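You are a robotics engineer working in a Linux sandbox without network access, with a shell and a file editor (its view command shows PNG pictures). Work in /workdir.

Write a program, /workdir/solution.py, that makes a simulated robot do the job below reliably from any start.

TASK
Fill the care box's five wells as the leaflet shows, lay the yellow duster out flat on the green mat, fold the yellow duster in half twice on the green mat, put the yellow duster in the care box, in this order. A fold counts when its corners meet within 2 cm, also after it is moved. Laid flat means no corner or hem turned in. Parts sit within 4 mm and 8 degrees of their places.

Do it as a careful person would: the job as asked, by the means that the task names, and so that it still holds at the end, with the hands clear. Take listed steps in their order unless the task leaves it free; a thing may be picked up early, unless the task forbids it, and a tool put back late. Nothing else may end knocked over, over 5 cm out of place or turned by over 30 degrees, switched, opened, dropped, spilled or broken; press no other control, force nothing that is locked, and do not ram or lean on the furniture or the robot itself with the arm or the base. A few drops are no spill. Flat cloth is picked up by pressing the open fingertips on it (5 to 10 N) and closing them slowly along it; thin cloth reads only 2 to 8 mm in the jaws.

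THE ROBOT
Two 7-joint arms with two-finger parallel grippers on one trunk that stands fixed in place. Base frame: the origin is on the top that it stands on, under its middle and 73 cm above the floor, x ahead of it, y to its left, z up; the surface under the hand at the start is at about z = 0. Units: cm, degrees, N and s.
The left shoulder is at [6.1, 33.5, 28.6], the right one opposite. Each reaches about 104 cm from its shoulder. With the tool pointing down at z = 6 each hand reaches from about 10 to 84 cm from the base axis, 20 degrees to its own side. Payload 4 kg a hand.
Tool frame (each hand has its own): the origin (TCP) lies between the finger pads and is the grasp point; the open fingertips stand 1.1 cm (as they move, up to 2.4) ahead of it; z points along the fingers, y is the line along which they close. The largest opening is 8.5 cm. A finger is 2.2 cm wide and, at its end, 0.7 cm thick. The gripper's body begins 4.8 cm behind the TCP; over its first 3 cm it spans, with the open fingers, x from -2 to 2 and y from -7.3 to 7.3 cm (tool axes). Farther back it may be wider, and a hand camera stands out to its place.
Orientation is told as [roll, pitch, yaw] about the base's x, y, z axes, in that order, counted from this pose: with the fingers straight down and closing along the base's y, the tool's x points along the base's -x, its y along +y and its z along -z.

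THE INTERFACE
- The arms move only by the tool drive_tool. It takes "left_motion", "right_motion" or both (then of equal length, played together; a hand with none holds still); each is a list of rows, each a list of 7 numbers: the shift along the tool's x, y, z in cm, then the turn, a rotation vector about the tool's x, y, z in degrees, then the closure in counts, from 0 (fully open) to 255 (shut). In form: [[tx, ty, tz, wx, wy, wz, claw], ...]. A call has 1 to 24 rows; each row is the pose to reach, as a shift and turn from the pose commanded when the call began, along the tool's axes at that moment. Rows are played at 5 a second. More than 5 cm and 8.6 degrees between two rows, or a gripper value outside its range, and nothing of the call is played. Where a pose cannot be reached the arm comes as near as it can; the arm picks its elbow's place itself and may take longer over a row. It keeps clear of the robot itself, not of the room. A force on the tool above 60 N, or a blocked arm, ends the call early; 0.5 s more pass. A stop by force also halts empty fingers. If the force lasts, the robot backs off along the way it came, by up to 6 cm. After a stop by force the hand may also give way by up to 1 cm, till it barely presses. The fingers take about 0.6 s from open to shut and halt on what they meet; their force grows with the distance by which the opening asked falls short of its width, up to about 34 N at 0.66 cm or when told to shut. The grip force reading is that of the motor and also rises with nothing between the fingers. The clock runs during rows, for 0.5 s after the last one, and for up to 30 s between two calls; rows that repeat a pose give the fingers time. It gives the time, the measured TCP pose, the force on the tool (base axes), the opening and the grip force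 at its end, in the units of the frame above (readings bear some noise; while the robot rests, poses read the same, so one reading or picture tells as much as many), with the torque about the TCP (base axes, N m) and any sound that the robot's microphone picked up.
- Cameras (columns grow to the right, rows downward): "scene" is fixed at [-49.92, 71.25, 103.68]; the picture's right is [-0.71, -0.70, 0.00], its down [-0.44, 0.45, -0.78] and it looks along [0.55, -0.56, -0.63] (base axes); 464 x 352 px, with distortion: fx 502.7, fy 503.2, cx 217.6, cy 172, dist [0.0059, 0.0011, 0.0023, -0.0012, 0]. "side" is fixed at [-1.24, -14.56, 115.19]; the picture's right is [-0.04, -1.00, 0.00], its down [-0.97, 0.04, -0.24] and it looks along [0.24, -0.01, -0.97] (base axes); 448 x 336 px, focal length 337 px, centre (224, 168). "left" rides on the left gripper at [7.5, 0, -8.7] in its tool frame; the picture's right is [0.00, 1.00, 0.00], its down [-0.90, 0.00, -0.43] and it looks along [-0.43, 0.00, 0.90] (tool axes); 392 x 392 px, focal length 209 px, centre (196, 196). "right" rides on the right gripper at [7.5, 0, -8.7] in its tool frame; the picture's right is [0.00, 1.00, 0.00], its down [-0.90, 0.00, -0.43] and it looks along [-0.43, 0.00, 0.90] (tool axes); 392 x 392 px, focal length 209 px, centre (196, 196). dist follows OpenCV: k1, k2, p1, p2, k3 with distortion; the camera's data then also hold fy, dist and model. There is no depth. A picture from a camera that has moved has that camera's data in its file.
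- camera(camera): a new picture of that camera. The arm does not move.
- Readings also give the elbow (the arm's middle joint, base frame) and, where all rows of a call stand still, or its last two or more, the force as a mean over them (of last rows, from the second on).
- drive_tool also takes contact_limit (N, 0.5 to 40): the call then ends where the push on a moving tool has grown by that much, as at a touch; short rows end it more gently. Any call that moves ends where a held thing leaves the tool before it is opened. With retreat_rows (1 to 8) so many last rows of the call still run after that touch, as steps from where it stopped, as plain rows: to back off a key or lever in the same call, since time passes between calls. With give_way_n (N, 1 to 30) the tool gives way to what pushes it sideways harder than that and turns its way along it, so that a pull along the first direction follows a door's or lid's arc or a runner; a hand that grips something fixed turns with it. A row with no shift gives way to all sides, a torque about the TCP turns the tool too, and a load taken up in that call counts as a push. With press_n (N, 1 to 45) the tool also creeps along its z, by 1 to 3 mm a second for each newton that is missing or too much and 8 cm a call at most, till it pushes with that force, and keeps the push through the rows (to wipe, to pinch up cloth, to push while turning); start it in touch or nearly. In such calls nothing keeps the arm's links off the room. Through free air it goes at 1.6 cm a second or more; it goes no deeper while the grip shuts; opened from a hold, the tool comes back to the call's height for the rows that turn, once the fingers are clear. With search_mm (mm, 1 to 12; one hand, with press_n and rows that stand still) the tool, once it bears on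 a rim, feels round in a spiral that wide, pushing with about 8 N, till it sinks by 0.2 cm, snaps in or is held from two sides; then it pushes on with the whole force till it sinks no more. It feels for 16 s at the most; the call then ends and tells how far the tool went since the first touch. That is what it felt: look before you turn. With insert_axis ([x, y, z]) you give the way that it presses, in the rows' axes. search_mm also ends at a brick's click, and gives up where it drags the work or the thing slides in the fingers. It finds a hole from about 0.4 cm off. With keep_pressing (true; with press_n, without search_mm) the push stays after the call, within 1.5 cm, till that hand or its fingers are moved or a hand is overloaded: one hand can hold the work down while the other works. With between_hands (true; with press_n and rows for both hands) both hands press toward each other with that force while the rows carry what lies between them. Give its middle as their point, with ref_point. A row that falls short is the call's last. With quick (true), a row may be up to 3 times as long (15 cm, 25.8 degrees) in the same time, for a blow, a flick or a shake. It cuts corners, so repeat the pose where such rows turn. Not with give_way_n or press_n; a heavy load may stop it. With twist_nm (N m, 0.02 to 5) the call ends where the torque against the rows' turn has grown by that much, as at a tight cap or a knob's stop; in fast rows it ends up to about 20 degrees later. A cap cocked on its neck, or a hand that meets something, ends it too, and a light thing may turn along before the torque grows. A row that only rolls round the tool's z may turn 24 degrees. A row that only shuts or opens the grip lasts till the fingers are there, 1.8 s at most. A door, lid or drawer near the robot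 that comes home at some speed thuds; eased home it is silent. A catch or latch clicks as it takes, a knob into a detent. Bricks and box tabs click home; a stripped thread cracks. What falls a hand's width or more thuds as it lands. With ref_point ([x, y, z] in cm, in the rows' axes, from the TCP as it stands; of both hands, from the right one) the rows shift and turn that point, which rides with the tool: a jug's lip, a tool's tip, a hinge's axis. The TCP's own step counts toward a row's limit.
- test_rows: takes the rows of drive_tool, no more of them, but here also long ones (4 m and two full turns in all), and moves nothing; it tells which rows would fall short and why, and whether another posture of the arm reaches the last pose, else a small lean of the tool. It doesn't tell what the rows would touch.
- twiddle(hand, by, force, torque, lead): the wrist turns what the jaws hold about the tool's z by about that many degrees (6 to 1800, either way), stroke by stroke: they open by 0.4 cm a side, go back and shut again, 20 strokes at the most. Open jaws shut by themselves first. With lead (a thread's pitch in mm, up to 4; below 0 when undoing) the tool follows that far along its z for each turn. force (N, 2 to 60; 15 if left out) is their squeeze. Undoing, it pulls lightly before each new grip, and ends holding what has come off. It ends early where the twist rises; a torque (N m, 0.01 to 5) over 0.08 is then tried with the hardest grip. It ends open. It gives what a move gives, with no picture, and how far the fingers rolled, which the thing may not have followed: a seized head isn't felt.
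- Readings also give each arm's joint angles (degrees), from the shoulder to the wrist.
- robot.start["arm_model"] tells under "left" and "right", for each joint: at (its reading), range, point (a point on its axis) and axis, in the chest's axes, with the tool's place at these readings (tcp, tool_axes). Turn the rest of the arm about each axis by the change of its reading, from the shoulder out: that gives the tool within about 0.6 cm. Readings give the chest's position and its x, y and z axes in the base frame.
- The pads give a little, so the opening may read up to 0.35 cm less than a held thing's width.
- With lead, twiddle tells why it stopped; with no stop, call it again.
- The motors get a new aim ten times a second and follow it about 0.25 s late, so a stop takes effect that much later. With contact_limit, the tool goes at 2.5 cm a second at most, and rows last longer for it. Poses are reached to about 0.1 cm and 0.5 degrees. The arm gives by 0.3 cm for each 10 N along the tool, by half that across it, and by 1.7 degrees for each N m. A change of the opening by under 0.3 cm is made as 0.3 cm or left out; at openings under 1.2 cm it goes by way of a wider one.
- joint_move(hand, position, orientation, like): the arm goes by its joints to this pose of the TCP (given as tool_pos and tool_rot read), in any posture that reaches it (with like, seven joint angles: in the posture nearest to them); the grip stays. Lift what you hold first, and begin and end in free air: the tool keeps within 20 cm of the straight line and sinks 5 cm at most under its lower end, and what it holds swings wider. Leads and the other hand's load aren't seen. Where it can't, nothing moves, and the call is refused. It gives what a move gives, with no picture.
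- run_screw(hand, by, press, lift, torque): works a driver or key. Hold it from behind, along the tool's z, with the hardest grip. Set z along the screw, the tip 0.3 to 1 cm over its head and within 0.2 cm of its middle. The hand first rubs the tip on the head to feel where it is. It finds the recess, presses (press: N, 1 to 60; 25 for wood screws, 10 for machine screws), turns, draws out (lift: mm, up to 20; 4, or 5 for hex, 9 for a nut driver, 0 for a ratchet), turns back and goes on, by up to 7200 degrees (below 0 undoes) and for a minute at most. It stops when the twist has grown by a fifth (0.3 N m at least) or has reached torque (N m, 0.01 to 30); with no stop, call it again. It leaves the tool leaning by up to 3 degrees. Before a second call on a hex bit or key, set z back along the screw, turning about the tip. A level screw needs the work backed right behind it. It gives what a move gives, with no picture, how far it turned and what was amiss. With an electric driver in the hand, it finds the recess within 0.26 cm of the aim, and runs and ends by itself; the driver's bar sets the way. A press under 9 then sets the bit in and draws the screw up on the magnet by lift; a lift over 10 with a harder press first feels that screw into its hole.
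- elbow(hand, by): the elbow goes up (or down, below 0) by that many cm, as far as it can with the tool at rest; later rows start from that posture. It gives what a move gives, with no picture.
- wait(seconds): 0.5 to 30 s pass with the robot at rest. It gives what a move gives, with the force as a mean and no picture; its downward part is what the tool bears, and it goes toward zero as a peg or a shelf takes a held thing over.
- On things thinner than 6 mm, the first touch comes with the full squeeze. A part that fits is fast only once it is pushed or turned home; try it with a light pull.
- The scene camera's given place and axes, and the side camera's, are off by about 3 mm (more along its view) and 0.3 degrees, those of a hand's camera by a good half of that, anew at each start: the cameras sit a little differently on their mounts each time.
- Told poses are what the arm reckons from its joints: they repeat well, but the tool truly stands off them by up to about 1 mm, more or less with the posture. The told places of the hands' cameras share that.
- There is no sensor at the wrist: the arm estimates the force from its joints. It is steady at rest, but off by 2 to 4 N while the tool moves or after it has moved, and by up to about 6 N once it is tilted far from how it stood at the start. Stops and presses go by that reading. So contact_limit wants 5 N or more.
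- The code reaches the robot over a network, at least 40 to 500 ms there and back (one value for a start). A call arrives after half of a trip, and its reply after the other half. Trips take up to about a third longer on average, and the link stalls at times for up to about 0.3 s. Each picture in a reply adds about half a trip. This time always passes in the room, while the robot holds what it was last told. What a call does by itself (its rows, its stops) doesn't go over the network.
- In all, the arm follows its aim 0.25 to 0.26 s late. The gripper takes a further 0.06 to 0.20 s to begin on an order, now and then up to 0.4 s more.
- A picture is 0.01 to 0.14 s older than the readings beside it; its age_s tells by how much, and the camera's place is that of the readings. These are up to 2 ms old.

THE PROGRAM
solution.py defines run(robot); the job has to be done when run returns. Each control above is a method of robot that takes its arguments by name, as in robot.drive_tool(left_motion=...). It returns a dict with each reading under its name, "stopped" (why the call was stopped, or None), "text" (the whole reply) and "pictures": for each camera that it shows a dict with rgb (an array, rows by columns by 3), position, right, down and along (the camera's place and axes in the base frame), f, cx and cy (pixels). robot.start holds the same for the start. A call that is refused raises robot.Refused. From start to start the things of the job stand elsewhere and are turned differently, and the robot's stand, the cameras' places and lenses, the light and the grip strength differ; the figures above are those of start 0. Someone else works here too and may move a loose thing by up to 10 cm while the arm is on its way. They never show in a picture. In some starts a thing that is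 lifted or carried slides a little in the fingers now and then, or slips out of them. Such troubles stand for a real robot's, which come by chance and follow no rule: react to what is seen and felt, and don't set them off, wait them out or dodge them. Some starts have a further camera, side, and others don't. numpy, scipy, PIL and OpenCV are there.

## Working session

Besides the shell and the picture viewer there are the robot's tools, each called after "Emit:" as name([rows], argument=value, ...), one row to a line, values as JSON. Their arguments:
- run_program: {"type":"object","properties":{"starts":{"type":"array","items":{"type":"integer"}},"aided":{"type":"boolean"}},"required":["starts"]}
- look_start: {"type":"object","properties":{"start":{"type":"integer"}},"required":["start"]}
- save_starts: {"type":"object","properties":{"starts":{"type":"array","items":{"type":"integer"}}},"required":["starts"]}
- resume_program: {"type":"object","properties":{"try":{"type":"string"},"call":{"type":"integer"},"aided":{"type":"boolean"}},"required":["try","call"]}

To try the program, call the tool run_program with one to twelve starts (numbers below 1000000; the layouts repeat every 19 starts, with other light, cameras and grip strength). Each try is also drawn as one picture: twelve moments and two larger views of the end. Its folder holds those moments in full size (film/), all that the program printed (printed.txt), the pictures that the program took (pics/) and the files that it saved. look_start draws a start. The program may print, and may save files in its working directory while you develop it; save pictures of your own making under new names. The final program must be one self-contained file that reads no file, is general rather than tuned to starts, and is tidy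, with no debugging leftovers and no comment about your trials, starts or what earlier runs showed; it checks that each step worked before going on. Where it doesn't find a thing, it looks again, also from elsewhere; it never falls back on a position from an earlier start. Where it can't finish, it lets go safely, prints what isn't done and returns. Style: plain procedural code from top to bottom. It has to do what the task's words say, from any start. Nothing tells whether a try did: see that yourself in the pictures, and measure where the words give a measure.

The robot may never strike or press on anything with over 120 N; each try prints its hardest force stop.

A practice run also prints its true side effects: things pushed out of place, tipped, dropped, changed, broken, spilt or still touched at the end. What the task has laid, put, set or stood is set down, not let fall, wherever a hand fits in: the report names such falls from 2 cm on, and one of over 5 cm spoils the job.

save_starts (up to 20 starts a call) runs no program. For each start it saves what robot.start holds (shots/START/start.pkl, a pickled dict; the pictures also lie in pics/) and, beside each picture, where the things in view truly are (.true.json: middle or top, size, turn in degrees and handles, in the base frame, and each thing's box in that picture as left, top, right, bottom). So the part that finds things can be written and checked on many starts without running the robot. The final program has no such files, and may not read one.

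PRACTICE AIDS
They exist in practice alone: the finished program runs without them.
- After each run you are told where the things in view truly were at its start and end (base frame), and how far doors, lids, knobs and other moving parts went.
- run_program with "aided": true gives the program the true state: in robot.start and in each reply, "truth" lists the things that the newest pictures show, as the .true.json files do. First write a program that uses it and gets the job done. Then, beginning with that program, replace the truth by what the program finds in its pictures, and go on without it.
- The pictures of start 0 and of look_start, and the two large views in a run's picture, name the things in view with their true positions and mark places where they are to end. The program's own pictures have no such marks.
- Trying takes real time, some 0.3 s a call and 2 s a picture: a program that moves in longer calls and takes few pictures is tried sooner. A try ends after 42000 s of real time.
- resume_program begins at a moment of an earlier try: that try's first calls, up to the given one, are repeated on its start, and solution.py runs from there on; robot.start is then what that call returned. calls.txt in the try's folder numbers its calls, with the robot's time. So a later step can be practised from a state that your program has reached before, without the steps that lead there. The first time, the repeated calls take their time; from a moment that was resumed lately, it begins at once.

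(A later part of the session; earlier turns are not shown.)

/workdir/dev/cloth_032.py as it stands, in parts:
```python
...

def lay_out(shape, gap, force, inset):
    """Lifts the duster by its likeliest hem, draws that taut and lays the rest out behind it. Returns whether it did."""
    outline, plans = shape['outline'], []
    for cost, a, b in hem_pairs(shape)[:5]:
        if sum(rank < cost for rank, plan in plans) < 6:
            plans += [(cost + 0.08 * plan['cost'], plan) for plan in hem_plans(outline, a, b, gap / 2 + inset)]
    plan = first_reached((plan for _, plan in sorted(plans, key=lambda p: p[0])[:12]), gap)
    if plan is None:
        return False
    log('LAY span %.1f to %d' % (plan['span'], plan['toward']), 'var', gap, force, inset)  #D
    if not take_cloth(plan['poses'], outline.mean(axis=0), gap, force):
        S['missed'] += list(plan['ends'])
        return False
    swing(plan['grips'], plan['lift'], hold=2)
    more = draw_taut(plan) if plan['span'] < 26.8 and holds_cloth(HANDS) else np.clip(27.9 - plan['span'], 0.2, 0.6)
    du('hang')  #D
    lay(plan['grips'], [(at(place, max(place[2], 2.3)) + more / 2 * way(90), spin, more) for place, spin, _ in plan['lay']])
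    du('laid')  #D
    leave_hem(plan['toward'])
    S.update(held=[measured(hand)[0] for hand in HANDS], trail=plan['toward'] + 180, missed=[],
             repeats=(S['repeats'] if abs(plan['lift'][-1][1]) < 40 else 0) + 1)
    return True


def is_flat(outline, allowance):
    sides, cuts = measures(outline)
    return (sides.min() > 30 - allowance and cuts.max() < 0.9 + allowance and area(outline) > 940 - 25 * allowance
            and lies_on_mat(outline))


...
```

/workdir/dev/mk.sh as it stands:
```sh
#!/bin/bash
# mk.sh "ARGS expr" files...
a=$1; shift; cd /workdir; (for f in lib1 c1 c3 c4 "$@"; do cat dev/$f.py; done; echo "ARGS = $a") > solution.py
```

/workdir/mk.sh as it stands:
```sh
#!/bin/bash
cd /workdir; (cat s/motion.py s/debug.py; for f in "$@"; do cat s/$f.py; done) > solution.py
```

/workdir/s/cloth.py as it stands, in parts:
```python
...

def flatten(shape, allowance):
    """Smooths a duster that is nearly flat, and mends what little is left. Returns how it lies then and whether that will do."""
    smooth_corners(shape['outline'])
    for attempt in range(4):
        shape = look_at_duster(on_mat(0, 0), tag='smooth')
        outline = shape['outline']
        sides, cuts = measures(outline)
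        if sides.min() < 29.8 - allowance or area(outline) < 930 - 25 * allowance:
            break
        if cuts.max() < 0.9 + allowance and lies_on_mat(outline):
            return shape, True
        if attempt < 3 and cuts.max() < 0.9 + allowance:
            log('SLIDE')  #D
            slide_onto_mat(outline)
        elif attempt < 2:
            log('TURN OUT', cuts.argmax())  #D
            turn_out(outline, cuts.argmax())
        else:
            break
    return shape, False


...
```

Emit:
run_program(starts=[38,39,40,41,42,43,44,45,47,48,51,55], aided=true)

```text
start 38: the program crashed; ended at 57 s after 25 calls; force stops 0; side effects: none; picture: runs/043_start38/film.png
truly, at the start (base frame, cm): oak oil bottle middle [14.6, -15.5, 5.3], turned 42.0 degrees; beeswax jar middle [5.4, -23.9, 2.4], turned 27.0 degrees; green touch-up pot middle [17.6, -32.7, 2.8], turned -34.0 degrees; blue touch-up pot middle [14.8, -26.2, 2.8], turned -96.0 degrees; cork block middle [22.5, -16.8, 3.5], turned 106.0 degrees; yellow duster middle [39.3, 41.0, 1.8], its own corners [[46.8, 43.2, 0.1], [38.9, 39.1, 1.3], [25.6, 41.4, 0.1], [42.1, 50.7, 0.1]], 30% lying open; green mat top [39.5, 8.5, 0.2], turned -90.0 degrees; care box top [44.1, -28.5, 0.8], turned -90.0 degrees; care box middle [41.0, -28.5, 1.8], turned -90.0 degrees; care leaflet middle [65.4, -34.0, 13.3], turned -90.0 degrees
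truly, at the end (base frame, cm): oak oil bottle middle [14.6, -15.5, 5.3], turned 42.0 degrees; beeswax jar middle [5.4, -23.9, 2.4], turned 27.0 degrees; green touch-up pot middle [17.6, -32.7, 2.8], turned -34.0 degrees; blue touch-up pot middle [14.8, -26.2, 2.8], turned -96.0 degrees; cork block middle [22.5, -16.8, 3.5], turned 106.0 degrees; yellow duster middle [43.8, 8.3, 1.2], its own corners [[37.2, 28.1, 0.3], [46.5, 6.8, 0.3], [41.0, -6.2, 0.4], [43.6, 11.7, 0.3]], 43% lying open; green mat top [39.5, 8.5, 0.2], turned -90.0 degrees; care box top [44.1, -28.5, 0.8], turned -90.0 degrees; care box middle [41.0, -28.5, 1.8], turned -90.0 degrees; care leaflet middle [65.4, -34.0, 13.3], turned -90.0 degrees
Traceback (most recent call last):
  File "solution.py", line 1945, in run
    put_duster_away()
    ~~~~~~~~~~~~~~~^^
  File "solution.py", line 1909, in put_duster_away
    outline = spread(shape)
  File "solution.py", line 1737, in spread
    done = drag_out(shape) if hang else lay_out(shape, *(bites[stalls * S['sense'] % 3] if share < 0.7 else (4.2, 7, -0.1)))
                                        ^^^^^^^
NameError: name 'lay_out' is not defined. Did you mean: 'drag_out'?

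start 39: the program crashed; ended at 61 s after 27 calls; force stops 0; side effects: none; picture: runs/043_start39/film.png
truly, at the start (base frame, cm): oak oil bottle middle [6.6, -23.9, 5.3], turned -45.0 degrees; beeswax jar middle [13.6, -23.2, 2.4], turned -16.0 degrees; green touch-up pot middle [10.3, -12.3, 2.8], turned -127.0 degrees; blue touch-up pot middle [21.2, -28.5, 2.8], turned -79.0 degrees; cork block middle [22.1, -17.3, 3.5], turned -139.0 degrees; yellow duster middle [32.5, 42.0, 1.8], its own corners [[41.5, 45.8, 0.1], [32.3, 39.0, 0.1], [19.2, 40.4, 0.1], [35.4, 51.7, 0.1]], 33% lying open; green mat top [39.5, 13.5, 0.2], turned -90.0 degrees; care box top [44.1, -23.5, 0.8], turned -90.0 degrees; care box middle [41.0, -23.5, 1.8], turned -90.0 degrees; care leaflet middle [65.4, -29.0, 13.3], turned -90.0 degrees
truly, at the end (base frame, cm): oak oil bottle middle [6.6, -23.9, 5.3], turned -45.0 degrees; beeswax jar middle [13.6, -23.2, 2.4], turned -16.0 degrees; green touch-up pot middle [10.3, -12.3, 2.8], turned -127.0 degrees; blue touch-up pot middle [21.2, -28.5, 2.8], turned -79.0 degrees; cork block middle [22.1, -17.3, 3.5], turned -139.0 degrees; yellow duster middle [38.1, 10.6, 1.8], its own corners [[43.4, 5.1, 1.0], [42.1, 13.5, 0.3], [33.9, 20.9, 0.4], [44.4, 17.3, 0.3]], 26% lying open; green mat top [39.5, 13.5, 0.2], turned -90.0 degrees; care box top [44.1, -23.5, 0.8], turned -90.0 degrees; care box middle [41.0, -23.5, 1.8], turned -90.0 degrees; care leaflet middle [65.4, -29.0, 13.3], turned -90.0 degrees
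Traceback (most recent call last):
  File "solution.py", line 1945, in run
    put_duster_away()
    ~~~~~~~~~~~~~~~^^
  File "solution.py", line 1909, in put_duster_away
    outline = spread(shape)
  File "solution.py", line 1737, in spread
    done = drag_out(shape) if hang else lay_out(shape, *(bites[stalls * S['sense'] % 3] if share < 0.7 else (4.2, 7, -0.1)))
                                        ^^^^^^^
NameError: name 'lay_out' is not defined. Did you mean: 'drag_out'?

start 40: the program crashed; ended at 67 s after 27 calls; force stops 0; side effects: none; picture: runs/043_start40/film.png
truly, at the start (base frame, cm): oak oil bottle middle [4.2, -15.2, 5.3], turned 3.0 degrees; beeswax jar middle [20.5, -6.7, 2.4], turned -96.0 degrees; green touch-up pot middle [11.3, 6.7, 2.8], turned -121.0 degrees; blue touch-up pot middle [10.2, -4.6, 2.8], turned 34.0 degrees; cork block middle [19.7, -15.2, 3.5], turned -5.0 degrees; yellow duster middle [36.1, 59.7, 1.5], its own corners [[44.3, 60.2, 0.1], [35.4, 55.1, 0.1], [23.3, 60.9, 0.1], [39.6, 67.0, -4.5]], 32% lying open; green mat top [39.5, 23.5, 0.2], turned -90.0 degrees; care box top [44.1, -13.5, 0.8], turned -90.0 degrees; care box middle [41.0, -13.5, 1.8], turned -90.0 degrees; care leaflet middle [65.4, -19.0, 13.3], turned -90.0 degrees
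truly, at the end (base frame, cm): oak oil bottle middle [4.2, -15.2, 5.3], turned 3.0 degrees; beeswax jar middle [20.5, -6.7, 2.4], turned -96.0 degrees; green touch-up pot middle [11.3, 6.7, 2.8], turned -121.0 degrees; blue touch-up pot middle [10.2, -4.6, 2.8], turned 34.0 degrees; cork block middle [19.7, -15.2, 3.5], turned -5.0 degrees; yellow duster middle [44.8, 25.7, 1.7], its own corners [[49.8, 43.7, 0.8], [42.2, 23.9, 0.3], [40.9, 10.2, 2.2], [38.2, 24.7, 0.3]], 32% lying open; green mat top [39.5, 23.5, 0.2], turned -90.0 degrees; care box top [44.1, -13.5, 0.8], turned -90.0 degrees; care box middle [41.0, -13.5, 1.8], turned -90.0 degrees; care leaflet middle [65.4, -19.0, 13.3], turned -90.0 degrees
Traceback (most recent call last):
  File "solution.py", line 1945, in run
    put_duster_away()
    ~~~~~~~~~~~~~~~^^
  File "solution.py", line 1909, in put_duster_away
    outline = spread(shape)
  File "solution.py", line 1737, in spread
    done = drag_out(shape) if hang else lay_out(shape, *(bites[stalls * S['sense'] % 3] if share < 0.7 else (4.2, 7, -0.1)))
                                        ^^^^^^^
NameError: name 'lay_out' is not defined. Did you mean: 'drag_out'?

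start 41: the program crashed; ended at 62 s after 27 calls; force stops 0; side effects: none; picture: runs/043_start41/film.png
truly, at the start (base frame, cm): oak oil bottle middle [14.6, -27.8, 5.3], turned -8.0 degrees; beeswax jar middle [27.3, -42.5, 2.4], turned 67.0 degrees; green touch-up pot middle [13.8, 6.9, 2.8], turned -33.0 degrees; blue touch-up pot middle [17.2, -8.5, 2.8], turned 113.0 degrees; cork block middle [16.9, -20.5, 3.5], turned -62.0 degrees; yellow duster middle [32.2, 60.8, 1.7], its own corners [[40.6, 66.2, 0.1], [33.2, 57.7, 0.2], [18.6, 56.3, 0.1], [33.5, 67.2, -4.9]], 30% lying open; green mat top [39.5, 23.5, 0.2], turned -90.0 degrees; care box top [44.1, -13.5, 0.8], turned -90.0 degrees; care box middle [41.0, -13.5, 1.8], turned -90.0 degrees; care leaflet middle [65.4, -19.0, 13.3], turned -90.0 degrees
truly, at the end (base frame, cm): oak oil bottle middle [14.6, -27.8, 5.3], turned -8.0 degrees; beeswax jar middle [27.3, -42.5, 2.4], turned 67.0 degrees; green touch-up pot middle [13.8, 6.9, 2.8], turned -33.0 degrees; blue touch-up pot middle [17.2, -8.5, 2.8], turned 113.0 degrees; cork block middle [16.9, -20.5, 3.5], turned -62.0 degrees; yellow duster middle [44.7, 23.9, 1.5], its own corners [[49.2, 42.9, 0.3], [46.5, 27.1, 0.3], [41.4, 10.6, 0.3], [45.4, 19.9, 0.3]], 35% lying open; green mat top [39.5, 23.5, 0.2], turned -90.0 degrees; care box top [44.1, -13.5, 0.8], turned -90.0 degrees; care box middle [41.0, -13.5, 1.8], turned -90.0 degrees; care leaflet middle [65.4, -19.0, 13.3], turned -90.0 degrees
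Traceback (most recent call last):
  File "solution.py", line 1945, in run
    put_duster_away()
    ~~~~~~~~~~~~~~~^^
  File "solution.py", line 1909, in put_duster_away
    outline = spread(shape)
  File "solution.py", line 1737, in spread
    done = drag_out(shape) if hang else lay_out(shape, *(bites[stalls * S['sense'] % 3] if share < 0.7 else (4.2, 7, -0.1)))
                                        ^^^^^^^
NameError: name 'lay_out' is not defined. Did you mean: 'drag_out'?

start 42: the program crashed; ended at 58 s after 27 calls; force stops 0; side effects: none; picture: runs/043_start42/film.png
truly, at the start (base frame, cm): oak oil bottle middle [8.3, -6.4, 5.3], turned -131.0 degrees; beeswax jar middle [24.4, -23.1, 2.4], turned 80.0 degrees; green touch-up pot middle [20.0, 1.1, 2.8], turned -134.0 degrees; blue touch-up pot middle [14.3, -14.5, 2.8], turned -64.0 degrees; cork block middle [8.1, 13.3, 3.5], turned -71.0 degrees; yellow duster middle [31.9, 61.7, 1.8], its own corners [[38.9, 64.1, 0.1], [30.9, 62.0, 0.1], [19.3, 60.1, 0.1], [34.8, 71.3, 0.1]], 30% lying open; green mat top [39.5, 33.5, 0.2], turned -90.0 degrees; care box top [44.1, -3.5, 0.8], turned -90.0 degrees; care box middle [41.0, -3.5, 1.8], turned -90.0 degrees; care leaflet middle [65.4, -9.0, 13.3], turned -90.0 degrees
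truly, at the end (base frame, cm): oak oil bottle middle [8.3, -6.4, 5.3], turned -131.0 degrees; beeswax jar middle [24.4, -23.1, 2.4], turned 80.0 degrees; green touch-up pot middle [20.0, 1.1, 2.8], turned -134.0 degrees; blue touch-up pot middle [14.3, -14.5, 2.8], turned -64.0 degrees; cork block middle [8.1, 13.3, 3.5], turned -71.0 degrees; yellow duster middle [40.9, 35.2, 1.4], its own corners [[48.1, 46.6, 1.9], [39.5, 49.2, 0.3], [43.7, 44.8, 0.8], [43.0, 19.5, 1.2]], 32% lying open; green mat top [39.5, 33.5, 0.2], turned -90.0 degrees; care box top [44.1, -3.5, 0.8], turned -90.0 degrees; care box middle [41.0, -3.5, 1.8], turned -90.0 degrees; care leaflet middle [65.4, -9.0, 13.3], turned -90.0 degrees
Traceback (most recent call last):
  File "solution.py", line 1945, in run
    put_duster_away()
    ~~~~~~~~~~~~~~~^^
  File "solution.py", line 1909, in put_duster_away
    outline = spread(shape)
  File "solution.py", line 1737, in spread
    done = drag_out(shape) if hang else lay_out(shape, *(bites[stalls * S['sense'] % 3] if share < 0.7 else (4.2, 7, -0.1)))
                                        ^^^^^^^
NameError: name 'lay_out' is not defined. Did you mean: 'drag_out'?

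start 43: the program crashed; ended at 59 s after 27 calls; force stops 0; side effects: none; picture: runs/043_start43/film.png
truly, at the start (base frame, cm): oak oil bottle middle [23.9, -24.0, 5.3], turned 55.0 degrees; beeswax jar middle [20.0, 6.2, 2.4], turned -49.0 degrees; green touch-up pot middle [22.3, -9.0, 2.8], turned 164.0 degrees; blue touch-up pot middle [11.6, -13.8, 2.8], turned 58.0 degrees; cork block middle [15.7, -24.3, 3.5], turned -144.0 degrees; yellow duster middle [37.6, 67.9, 1.8], its own corners [[46.4, 68.8, 0.1], [36.5, 67.8, 0.3], [23.8, 70.0, 0.1], [43.3, 73.4, 0.1]], 29% lying open; green mat top [39.5, 33.5, 0.2], turned -90.0 degrees; care box top [44.1, -3.5, 0.8], turned -90.0 degrees; care box middle [41.0, -3.5, 1.8], turned -90.0 degrees; care leaflet middle [65.4, -9.0, 13.3], turned -90.0 degrees
truly, at the end (base frame, cm): oak oil bottle middle [23.9, -24.0, 5.3], turned 55.0 degrees; beeswax jar middle [20.0, 6.2, 2.4], turned -49.0 degrees; green touch-up pot middle [22.3, -9.0, 2.8], turned 164.0 degrees; blue touch-up pot middle [11.6, -13.8, 2.8], turned 58.0 degrees; cork block middle [15.7, -24.3, 3.5], turned -144.0 degrees; yellow duster middle [43.6, 35.3, 1.7], its own corners [[45.6, 53.7, 0.3], [36.4, 43.0, 0.3], [42.5, 16.0, 0.3], [39.6, 36.1, 0.4]], 33% lying open; green mat top [39.5, 33.5, 0.2], turned -90.0 degrees; care box top [44.1, -3.5, 0.8], turned -90.0 degrees; care box middle [41.0, -3.5, 1.8], turned -90.0 degrees; care leaflet middle [65.4, -9.0, 13.3], turned -90.0 degrees
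Traceback (most recent call last):
  File "solution.py", line 1945, in run
    put_duster_away()
    ~~~~~~~~~~~~~~~^^
  File "solution.py", line 1909, in put_duster_away
    outline = spread(shape)
  File "solution.py", line 1737, in spread
    done = drag_out(shape) if hang else lay_out(shape, *(bites[stalls * S['sense'] % 3] if share < 0.7 else (4.2, 7, -0.1)))
                                        ^^^^^^^
NameError: name 'lay_out' is not defined. Did you mean: 'drag_out'?

start 44: the program crashed; ended at 65 s after 27 calls; force stops 0; side effects: none; picture: runs/043_start44/film.png
truly, at the start (base frame, cm): oak oil bottle middle [22.8, -27.4, 5.3], turned -136.0 degrees; beeswax jar middle [5.6, -11.6, 2.4], turned 79.0 degrees; green touch-up pot middle [1.1, -20.2, 2.8], turned 138.0 degrees; blue touch-up pot middle [39.3, -42.7, 2.8], turned 47.0 degrees; cork block middle [9.5, 2.5, 3.5], turned -35.0 degrees; yellow duster middle [27.6, 51.5, 1.4], its own corners [[35.0, 56.0, 0.1], [27.0, 50.6, 0.4], [15.2, 47.2, 0.1], [29.1, 56.9, -5.9]], 30% lying open; green mat top [39.5, 13.5, 0.2], turned -90.0 degrees; care box top [44.1, -23.5, 0.8], turned -90.0 degrees; care box middle [41.0, -23.5, 1.8], turned -90.0 degrees; care leaflet middle [65.4, -29.0, 13.3], turned -90.0 degrees
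truly, at the end (base frame, cm): oak oil bottle middle [22.8, -27.4, 5.3], turned -136.0 degrees; beeswax jar middle [5.6, -11.6, 2.4], turned 79.0 degrees; green touch-up pot middle [1.1, -20.2, 2.8], turned 138.0 degrees; blue touch-up pot middle [39.3, -42.7, 2.8], turned 47.0 degrees; cork block middle [9.5, 2.5, 3.5], turned -35.0 degrees; yellow duster middle [41.6, 15.6, 1.4], its own corners [[44.8, 33.5, 0.3], [40.0, 21.8, 0.3], [38.5, -4.7, 1.2], [38.8, 13.1, 0.3]], 38% lying open; green mat top [39.5, 13.5, 0.2], turned -90.0 degrees; care box top [44.1, -23.5, 0.8], turned -90.0 degrees; care box middle [41.0, -23.5, 1.8], turned -90.0 degrees; care leaflet middle [65.4, -29.0, 13.3], turned -90.0 degrees
Traceback (most recent call last):
  File "solution.py", line 1945, in run
    put_duster_away()
    ~~~~~~~~~~~~~~~^^
  File "solution.py", line 1909, in put_duster_away
    outline = spread(shape)
  File "solution.py", line 1737, in spread
    done = drag_out(shape) if hang else lay_out(shape, *(bites[stalls * S['sense'] % 3] if share < 0.7 else (4.2, 7, -0.1)))
                                        ^^^^^^^
NameError: name 'lay_out' is not defined. Did you mean: 'drag_out'?

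start 45: the program crashed; ended at 63 s after 27 calls; force stops 0; side effects: none; picture: runs/043_start45/film.png
truly, at the start (base frame, cm): oak oil bottle middle [13.2, -15.5, 5.3], turned -144.0 degrees; beeswax jar middle [20.5, -39.7, 2.4], turned -94.0 degrees; green touch-up pot middle [22.1, -25.7, 2.8], turned -173.0 degrees; blue touch-up pot middle [19.7, -11.7, 2.8], turned 8.0 degrees; cork block middle [36.1, -39.4, 3.5], turned -93.0 degrees; yellow duster middle [33.1, 50.7, 1.7], its own corners [[40.7, 51.5, 0.1], [32.2, 49.3, 1.0], [19.3, 51.5, 0.1], [38.0, 54.9, 1.2]], 27% lying open; green mat top [39.5, 13.5, 0.2], turned -90.0 degrees; care box top [44.1, -23.5, 0.8], turned -90.0 degrees; care leaflet middle [65.4, -29.0, 13.3], turned -90.0 degrees; care box middle [41.0, -23.5, 1.8], turned -90.0 degrees
truly, at the end (base frame, cm): oak oil bottle middle [13.2, -15.5, 5.3], turned -144.0 degrees; beeswax jar middle [20.5, -39.7, 2.4], turned -94.0 degrees; green touch-up pot middle [22.1, -25.7, 2.8], turned -173.0 degrees; blue touch-up pot middle [19.7, -11.7, 2.8], turned 8.0 degrees; cork block middle [36.1, -39.4, 3.5], turned -93.0 degrees; yellow duster middle [43.0, 15.3, 1.4], its own corners [[45.6, 31.1, 0.3], [38.6, 17.1, 0.3], [37.6, -3.7, 0.3], [39.6, 14.9, 0.6]], 34% lying open; green mat top [39.5, 13.5, 0.2], turned -90.0 degrees; care box top [44.1, -23.5, 0.8], turned -90.0 degrees; care box middle [41.0, -23.5, 1.8], turned -90.0 degrees; care leaflet middle [65.4, -29.0, 13.3], turned -90.0 degrees
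Traceback (most recent call last):
  File "solution.py", line 1945, in run
    put_duster_away()
    ~~~~~~~~~~~~~~~^^
  File "solution.py", line 1909, in put_duster_away
    outline = spread(shape)
  File "solution.py", line 1737, in spread
    done = drag_out(shape) if hang else lay_out(shape, *(bites[stalls * S['sense'] % 3] if share < 0.7 else (4.2, 7, -0.1)))
                                        ^^^^^^^
NameError: name 'lay_out' is not defined. Did you mean: 'drag_out'?

start 47: the program crashed; ended at 62 s after 27 calls; force stops 0; side effects: none; picture: runs/043_start47/film.png
truly, at the start (base frame, cm): oak oil bottle middle [6.3, -22.3, 5.3], turned -80.0 degrees; beeswax jar middle [11.0, -4.2, 2.4], turned -41.0 degrees; green touch-up pot middle [10.7, 20.4, 2.8], turned -115.0 degrees; blue touch-up pot middle [14.9, -25.3, 2.8], turned 20.0 degrees; cork block middle [10.5, 5.3, 3.5], turned -165.0 degrees; yellow duster middle [27.5, 65.2, 1.4], its own corners [[35.3, 69.5, 0.1], [26.4, 64.6, 0.1], [16.3, 64.1, 0.1], [29.7, 72.5, -4.5]], 32% lying open; green mat top [34.5, 28.5, 0.2], turned -90.0 degrees; care box top [39.1, -8.5, 0.8], turned -90.0 degrees; care box middle [36.0, -8.5, 1.8], turned -90.0 degrees; care leaflet middle [60.4, -14.0, 13.3], turned -90.0 degrees
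truly, at the end (base frame, cm): oak oil bottle middle [6.3, -22.3, 5.3], turned -80.0 degrees; beeswax jar middle [11.0, -4.2, 2.4], turned -41.0 degrees; green touch-up pot middle [10.7, 20.4, 2.8], turned -115.0 degrees; blue touch-up pot middle [14.9, -25.3, 2.8], turned 20.0 degrees; cork block middle [10.5, 5.3, 3.5], turned -165.0 degrees; yellow duster middle [37.4, 31.1, 1.5], its own corners [[41.2, 46.3, 1.0], [34.1, 35.2, 0.3], [34.0, 16.5, 1.1], [33.5, 33.2, 0.5]], 32% lying open; green mat top [34.5, 28.5, 0.2], turned -90.0 degrees; care box top [39.1, -8.5, 0.8], turned -90.0 degrees; care box middle [36.0, -8.5, 1.8], turned -90.0 degrees; care leaflet middle [60.4, -14.0, 13.3], turned -90.0 degrees
Traceback (most recent call last):
  File "solution.py", line 1945, in run
    put_duster_away()
    ~~~~~~~~~~~~~~~^^
  File "solution.py", line 1909, in put_duster_away
    outline = spread(shape)
  File "solution.py", line 1737, in spread
    done = drag_out(shape) if hang else lay_out(shape, *(bites[stalls * S['sense'] % 3] if share < 0.7 else (4.2, 7, -0.1)))
                                        ^^^^^^^
NameError: name 'lay_out' is not defined. Did you mean: 'drag_out'?

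start 48: the program crashed; ended at 62 s after 27 calls; force stops 0; side effects: none; picture: runs/043_start48/film.png
truly, at the start (base frame, cm): oak oil bottle middle [21.7, -25.6, 5.3], turned 153.0 degrees; beeswax jar middle [1.5, 11.4, 2.4], turned 41.0 degrees; green touch-up pot middle [10.1, 10.2, 2.8], turned 60.0 degrees; blue touch-up pot middle [6.2, -9.4, 2.8], turned -155.0 degrees; cork block middle [17.7, 5.9, 3.5], turned 155.0 degrees; yellow duster middle [38.0, 67.2, 1.8], its own corners [[43.8, 71.5, 0.1], [37.9, 66.5, 0.3], [25.7, 63.7, 0.1], [36.2, 77.9, -0.3]], 31% lying open; green mat top [39.5, 33.5, 0.2], turned -90.0 degrees; care box top [44.1, -3.5, 0.8], turned -90.0 degrees; care box middle [41.0, -3.5, 1.8], turned -90.0 degrees; care leaflet middle [65.4, -9.0, 13.3], turned -90.0 degrees
truly, at the end (base frame, cm): oak oil bottle middle [21.7, -25.6, 5.3], turned 153.0 degrees; beeswax jar middle [1.5, 11.4, 2.4], turned 41.0 degrees; green touch-up pot middle [10.1, 10.2, 2.8], turned 60.0 degrees; blue touch-up pot middle [6.2, -9.4, 2.8], turned -155.0 degrees; cork block middle [17.7, 5.9, 3.5], turned 155.0 degrees; yellow duster middle [41.3, 34.2, 1.5], its own corners [[47.7, 44.7, 2.0], [40.2, 48.2, 0.3], [38.2, 40.0, 2.1], [41.0, 20.7, 2.6]], 34% lying open; green mat top [39.5, 33.5, 0.2], turned -90.0 degrees; care box top [44.1, -3.5, 0.8], turned -90.0 degrees; care box middle [41.0, -3.5, 1.8], turned -90.0 degrees; care leaflet middle [65.4, -9.0, 13.3], turned -90.0 degrees
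Traceback (most recent call last):
  File "solution.py", line 1945, in run
    put_duster_away()
    ~~~~~~~~~~~~~~~^^
  File "solution.py", line 1909, in put_duster_away
    outline = spread(shape)
  File "solution.py", line 1737, in spread
    done = drag_out(shape) if hang else lay_out(shape, *(bites[stalls * S['sense'] % 3] if share < 0.7 else (4.2, 7, -0.1)))
                                        ^^^^^^^
NameError: name 'lay_out' is not defined. Did you mean: 'drag_out'?

start 51: the program crashed; ended at 71 s after 27 calls; force stops 0; side effects: none; picture: runs/043_start51/film.png
truly, at the start (base frame, cm): oak oil bottle middle [35.3, -44.0, 5.3], turned -168.0 degrees; beeswax jar middle [4.9, -15.7, 2.4], turned -130.0 degrees; green touch-up pot middle [17.3, -11.8, 2.8], turned 87.0 degrees; blue touch-up pot middle [0.1, -23.7, 2.8], turned 130.0 degrees; cork block middle [17.7, -23.7, 3.5], turned 18.0 degrees; yellow duster middle [29.3, 51.0, 1.7], its own corners [[36.3, 57.5, 0.1], [29.7, 48.1, 0.1], [17.6, 46.9, 0.1], [28.9, 61.1, 0.1]], 31% lying open; green mat top [34.5, 18.5, 0.2], turned -90.0 degrees; care box top [39.1, -18.5, 0.8], turned -90.0 degrees; care leaflet middle [60.4, -24.0, 13.3], turned -90.0 degrees; care box middle [36.0, -18.5, 1.8], turned -90.0 degrees
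truly, at the end (base frame, cm): oak oil bottle middle [35.3, -44.0, 5.3], turned -168.0 degrees; beeswax jar middle [4.9, -15.7, 2.4], turned -130.0 degrees; green touch-up pot middle [17.3, -11.8, 2.8], turned 87.0 degrees; blue touch-up pot middle [0.1, -23.7, 2.8], turned 130.0 degrees; cork block middle [17.7, -23.7, 3.5], turned 18.0 degrees; yellow duster middle [33.5, 20.0, 1.5], its own corners [[40.2, 28.3, 0.3], [30.9, 35.2, 0.5], [42.0, 25.1, 0.3], [38.6, 4.7, 1.2]], 37% lying open; green mat top [34.5, 18.5, 0.2], turned -90.0 degrees; care box top [39.1, -18.5, 0.8], turned -90.0 degrees; care box middle [36.0, -18.5, 1.8], turned -90.0 degrees; care leaflet middle [60.4, -24.0, 13.3], turned -90.0 degrees
Traceback (most recent call last):
  File "solution.py", line 1945, in run
    put_duster_away()
    ~~~~~~~~~~~~~~~^^
  File "solution.py", line 1909, in put_duster_away
    outline = spread(shape)
  File "solution.py", line 1737, in spread
    done = drag_out(shape) if hang else lay_out(shape, *(bites[stalls * S['sense'] % 3] if share < 0.7 else (4.2, 7, -0.1)))
                                        ^^^^^^^
NameError: name 'lay_out' is not defined. Did you mean: 'drag_out'?

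start 55: the program crashed; ended at 62 s after 31 calls; force stops 0; side effects: none; picture: runs/043_start55/film.png
truly, at the start (base frame, cm): oak oil bottle middle [7.0, -8.1, 5.3], turned 6.0 degrees; beeswax jar middle [22.0, -36.8, 2.4], turned -178.0 degrees; green touch-up pot middle [0.6, -24.5, 2.8], turned -6.0 degrees; blue touch-up pot middle [11.0, 6.1, 2.8], turned 116.0 degrees; cork block middle [18.5, -16.0, 3.5], turned -6.0 degrees; yellow duster middle [31.4, 52.7, 1.6], its own corners [[38.8, 55.0, 0.1], [31.0, 49.8, 0.1], [16.7, 51.7, 0.1], [34.4, 62.8, -0.2]], 31% lying open; green mat top [39.5, 18.5, 0.2], turned -90.0 degrees; care box top [44.1, -18.5, 0.8], turned -90.0 degrees; care box middle [41.0, -18.5, 1.8], turned -90.0 degrees; care leaflet middle [65.4, -24.0, 13.3], turned -90.0 degrees
truly, at the end (base frame, cm): oak oil bottle middle [7.0, -8.1, 5.3], turned 6.0 degrees; beeswax jar middle [22.0, -36.8, 2.4], turned -178.0 degrees; green touch-up pot middle [0.6, -24.5, 2.8], turned -6.0 degrees; blue touch-up pot middle [11.0, 6.1, 2.8], turned 116.0 degrees; cork block middle [18.5, -16.0, 3.5], turned -6.0 degrees; yellow duster middle [40.5, 18.2, 1.3], its own corners [[48.8, 27.3, 1.2], [39.4, 32.6, 0.8], [40.1, 26.4, 0.4], [44.7, 6.6, 2.3]], 35% lying open; green mat top [39.5, 18.5, 0.2], turned -90.0 degrees; care box top [44.1, -18.5, 0.8], turned -90.0 degrees; care box middle [41.0, -18.5, 1.8], turned -90.0 degrees; care leaflet middle [65.4, -24.0, 13.3], turned -90.0 degrees
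Traceback (most recent call last):
  File "solution.py", line 1945, in run
    put_duster_away()
    ~~~~~~~~~~~~~~~^^
  File "solution.py", line 1909, in put_duster_away
    outline = spread(shape)
  File "solution.py", line 1737, in spread
    done = drag_out(shape) if hang else lay_out(shape, *(bites[stalls * S['sense'] % 3] if share < 0.7 else (4.2, 7, -0.1)))
                                        ^^^^^^^
NameError: name 'lay_out' is not defined. Did you mean: 'drag_out'?
```

```bash
cd /workdir; grep -c "def lay_out" runs/042_start10/solution.py; python3 - <<'E'
old=open('runs/042_start10/solution.py').read()
a=old.index('def lay_out('); b=old.index('def is_flat')
p='s/cloth.py'; s=open(p).read()
s=s.replace("def flatten(",old[a:b]+"def flatten(")
open(p,'w').write(s)
E
cat > dev/lint.py <<'E'
import sys,ast,builtins,symtable
src=open(sys.argv[1]).read(); top=symtable.symtable(src,'s','exec')
have={s.get_name() for s in top.get_symbols() if s.is_assigned() or s.is_imported() or s.is_namespace()}
used=set()
def walk(t):
    for s in t.get_symbols():
        if s.is_global() and s.is_referenced(): used.add(s.get_name())
    for c in t.get_children(): walk(c)
walk(top); used|={s.get_name() for s in top.get_symbols() if s.is_referenced()}
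bad=used-have-set(dir(builtins))
if bad: print('UNDEFINED',bad)
if len(sys.argv)>2: print('unused',have-used)
E
echo 'python3 dev/lint.py solution.py' >> mk.sh; mkdir -p bak; cp -r s bak/s_044; ./mk.sh vision places models parts cloth fold x3 x9 main; python3 dev/lint.py solution.py 1
```

```text
1
unused {'shows', 'TWO_LAYERS', 'skin', 'run'}
```

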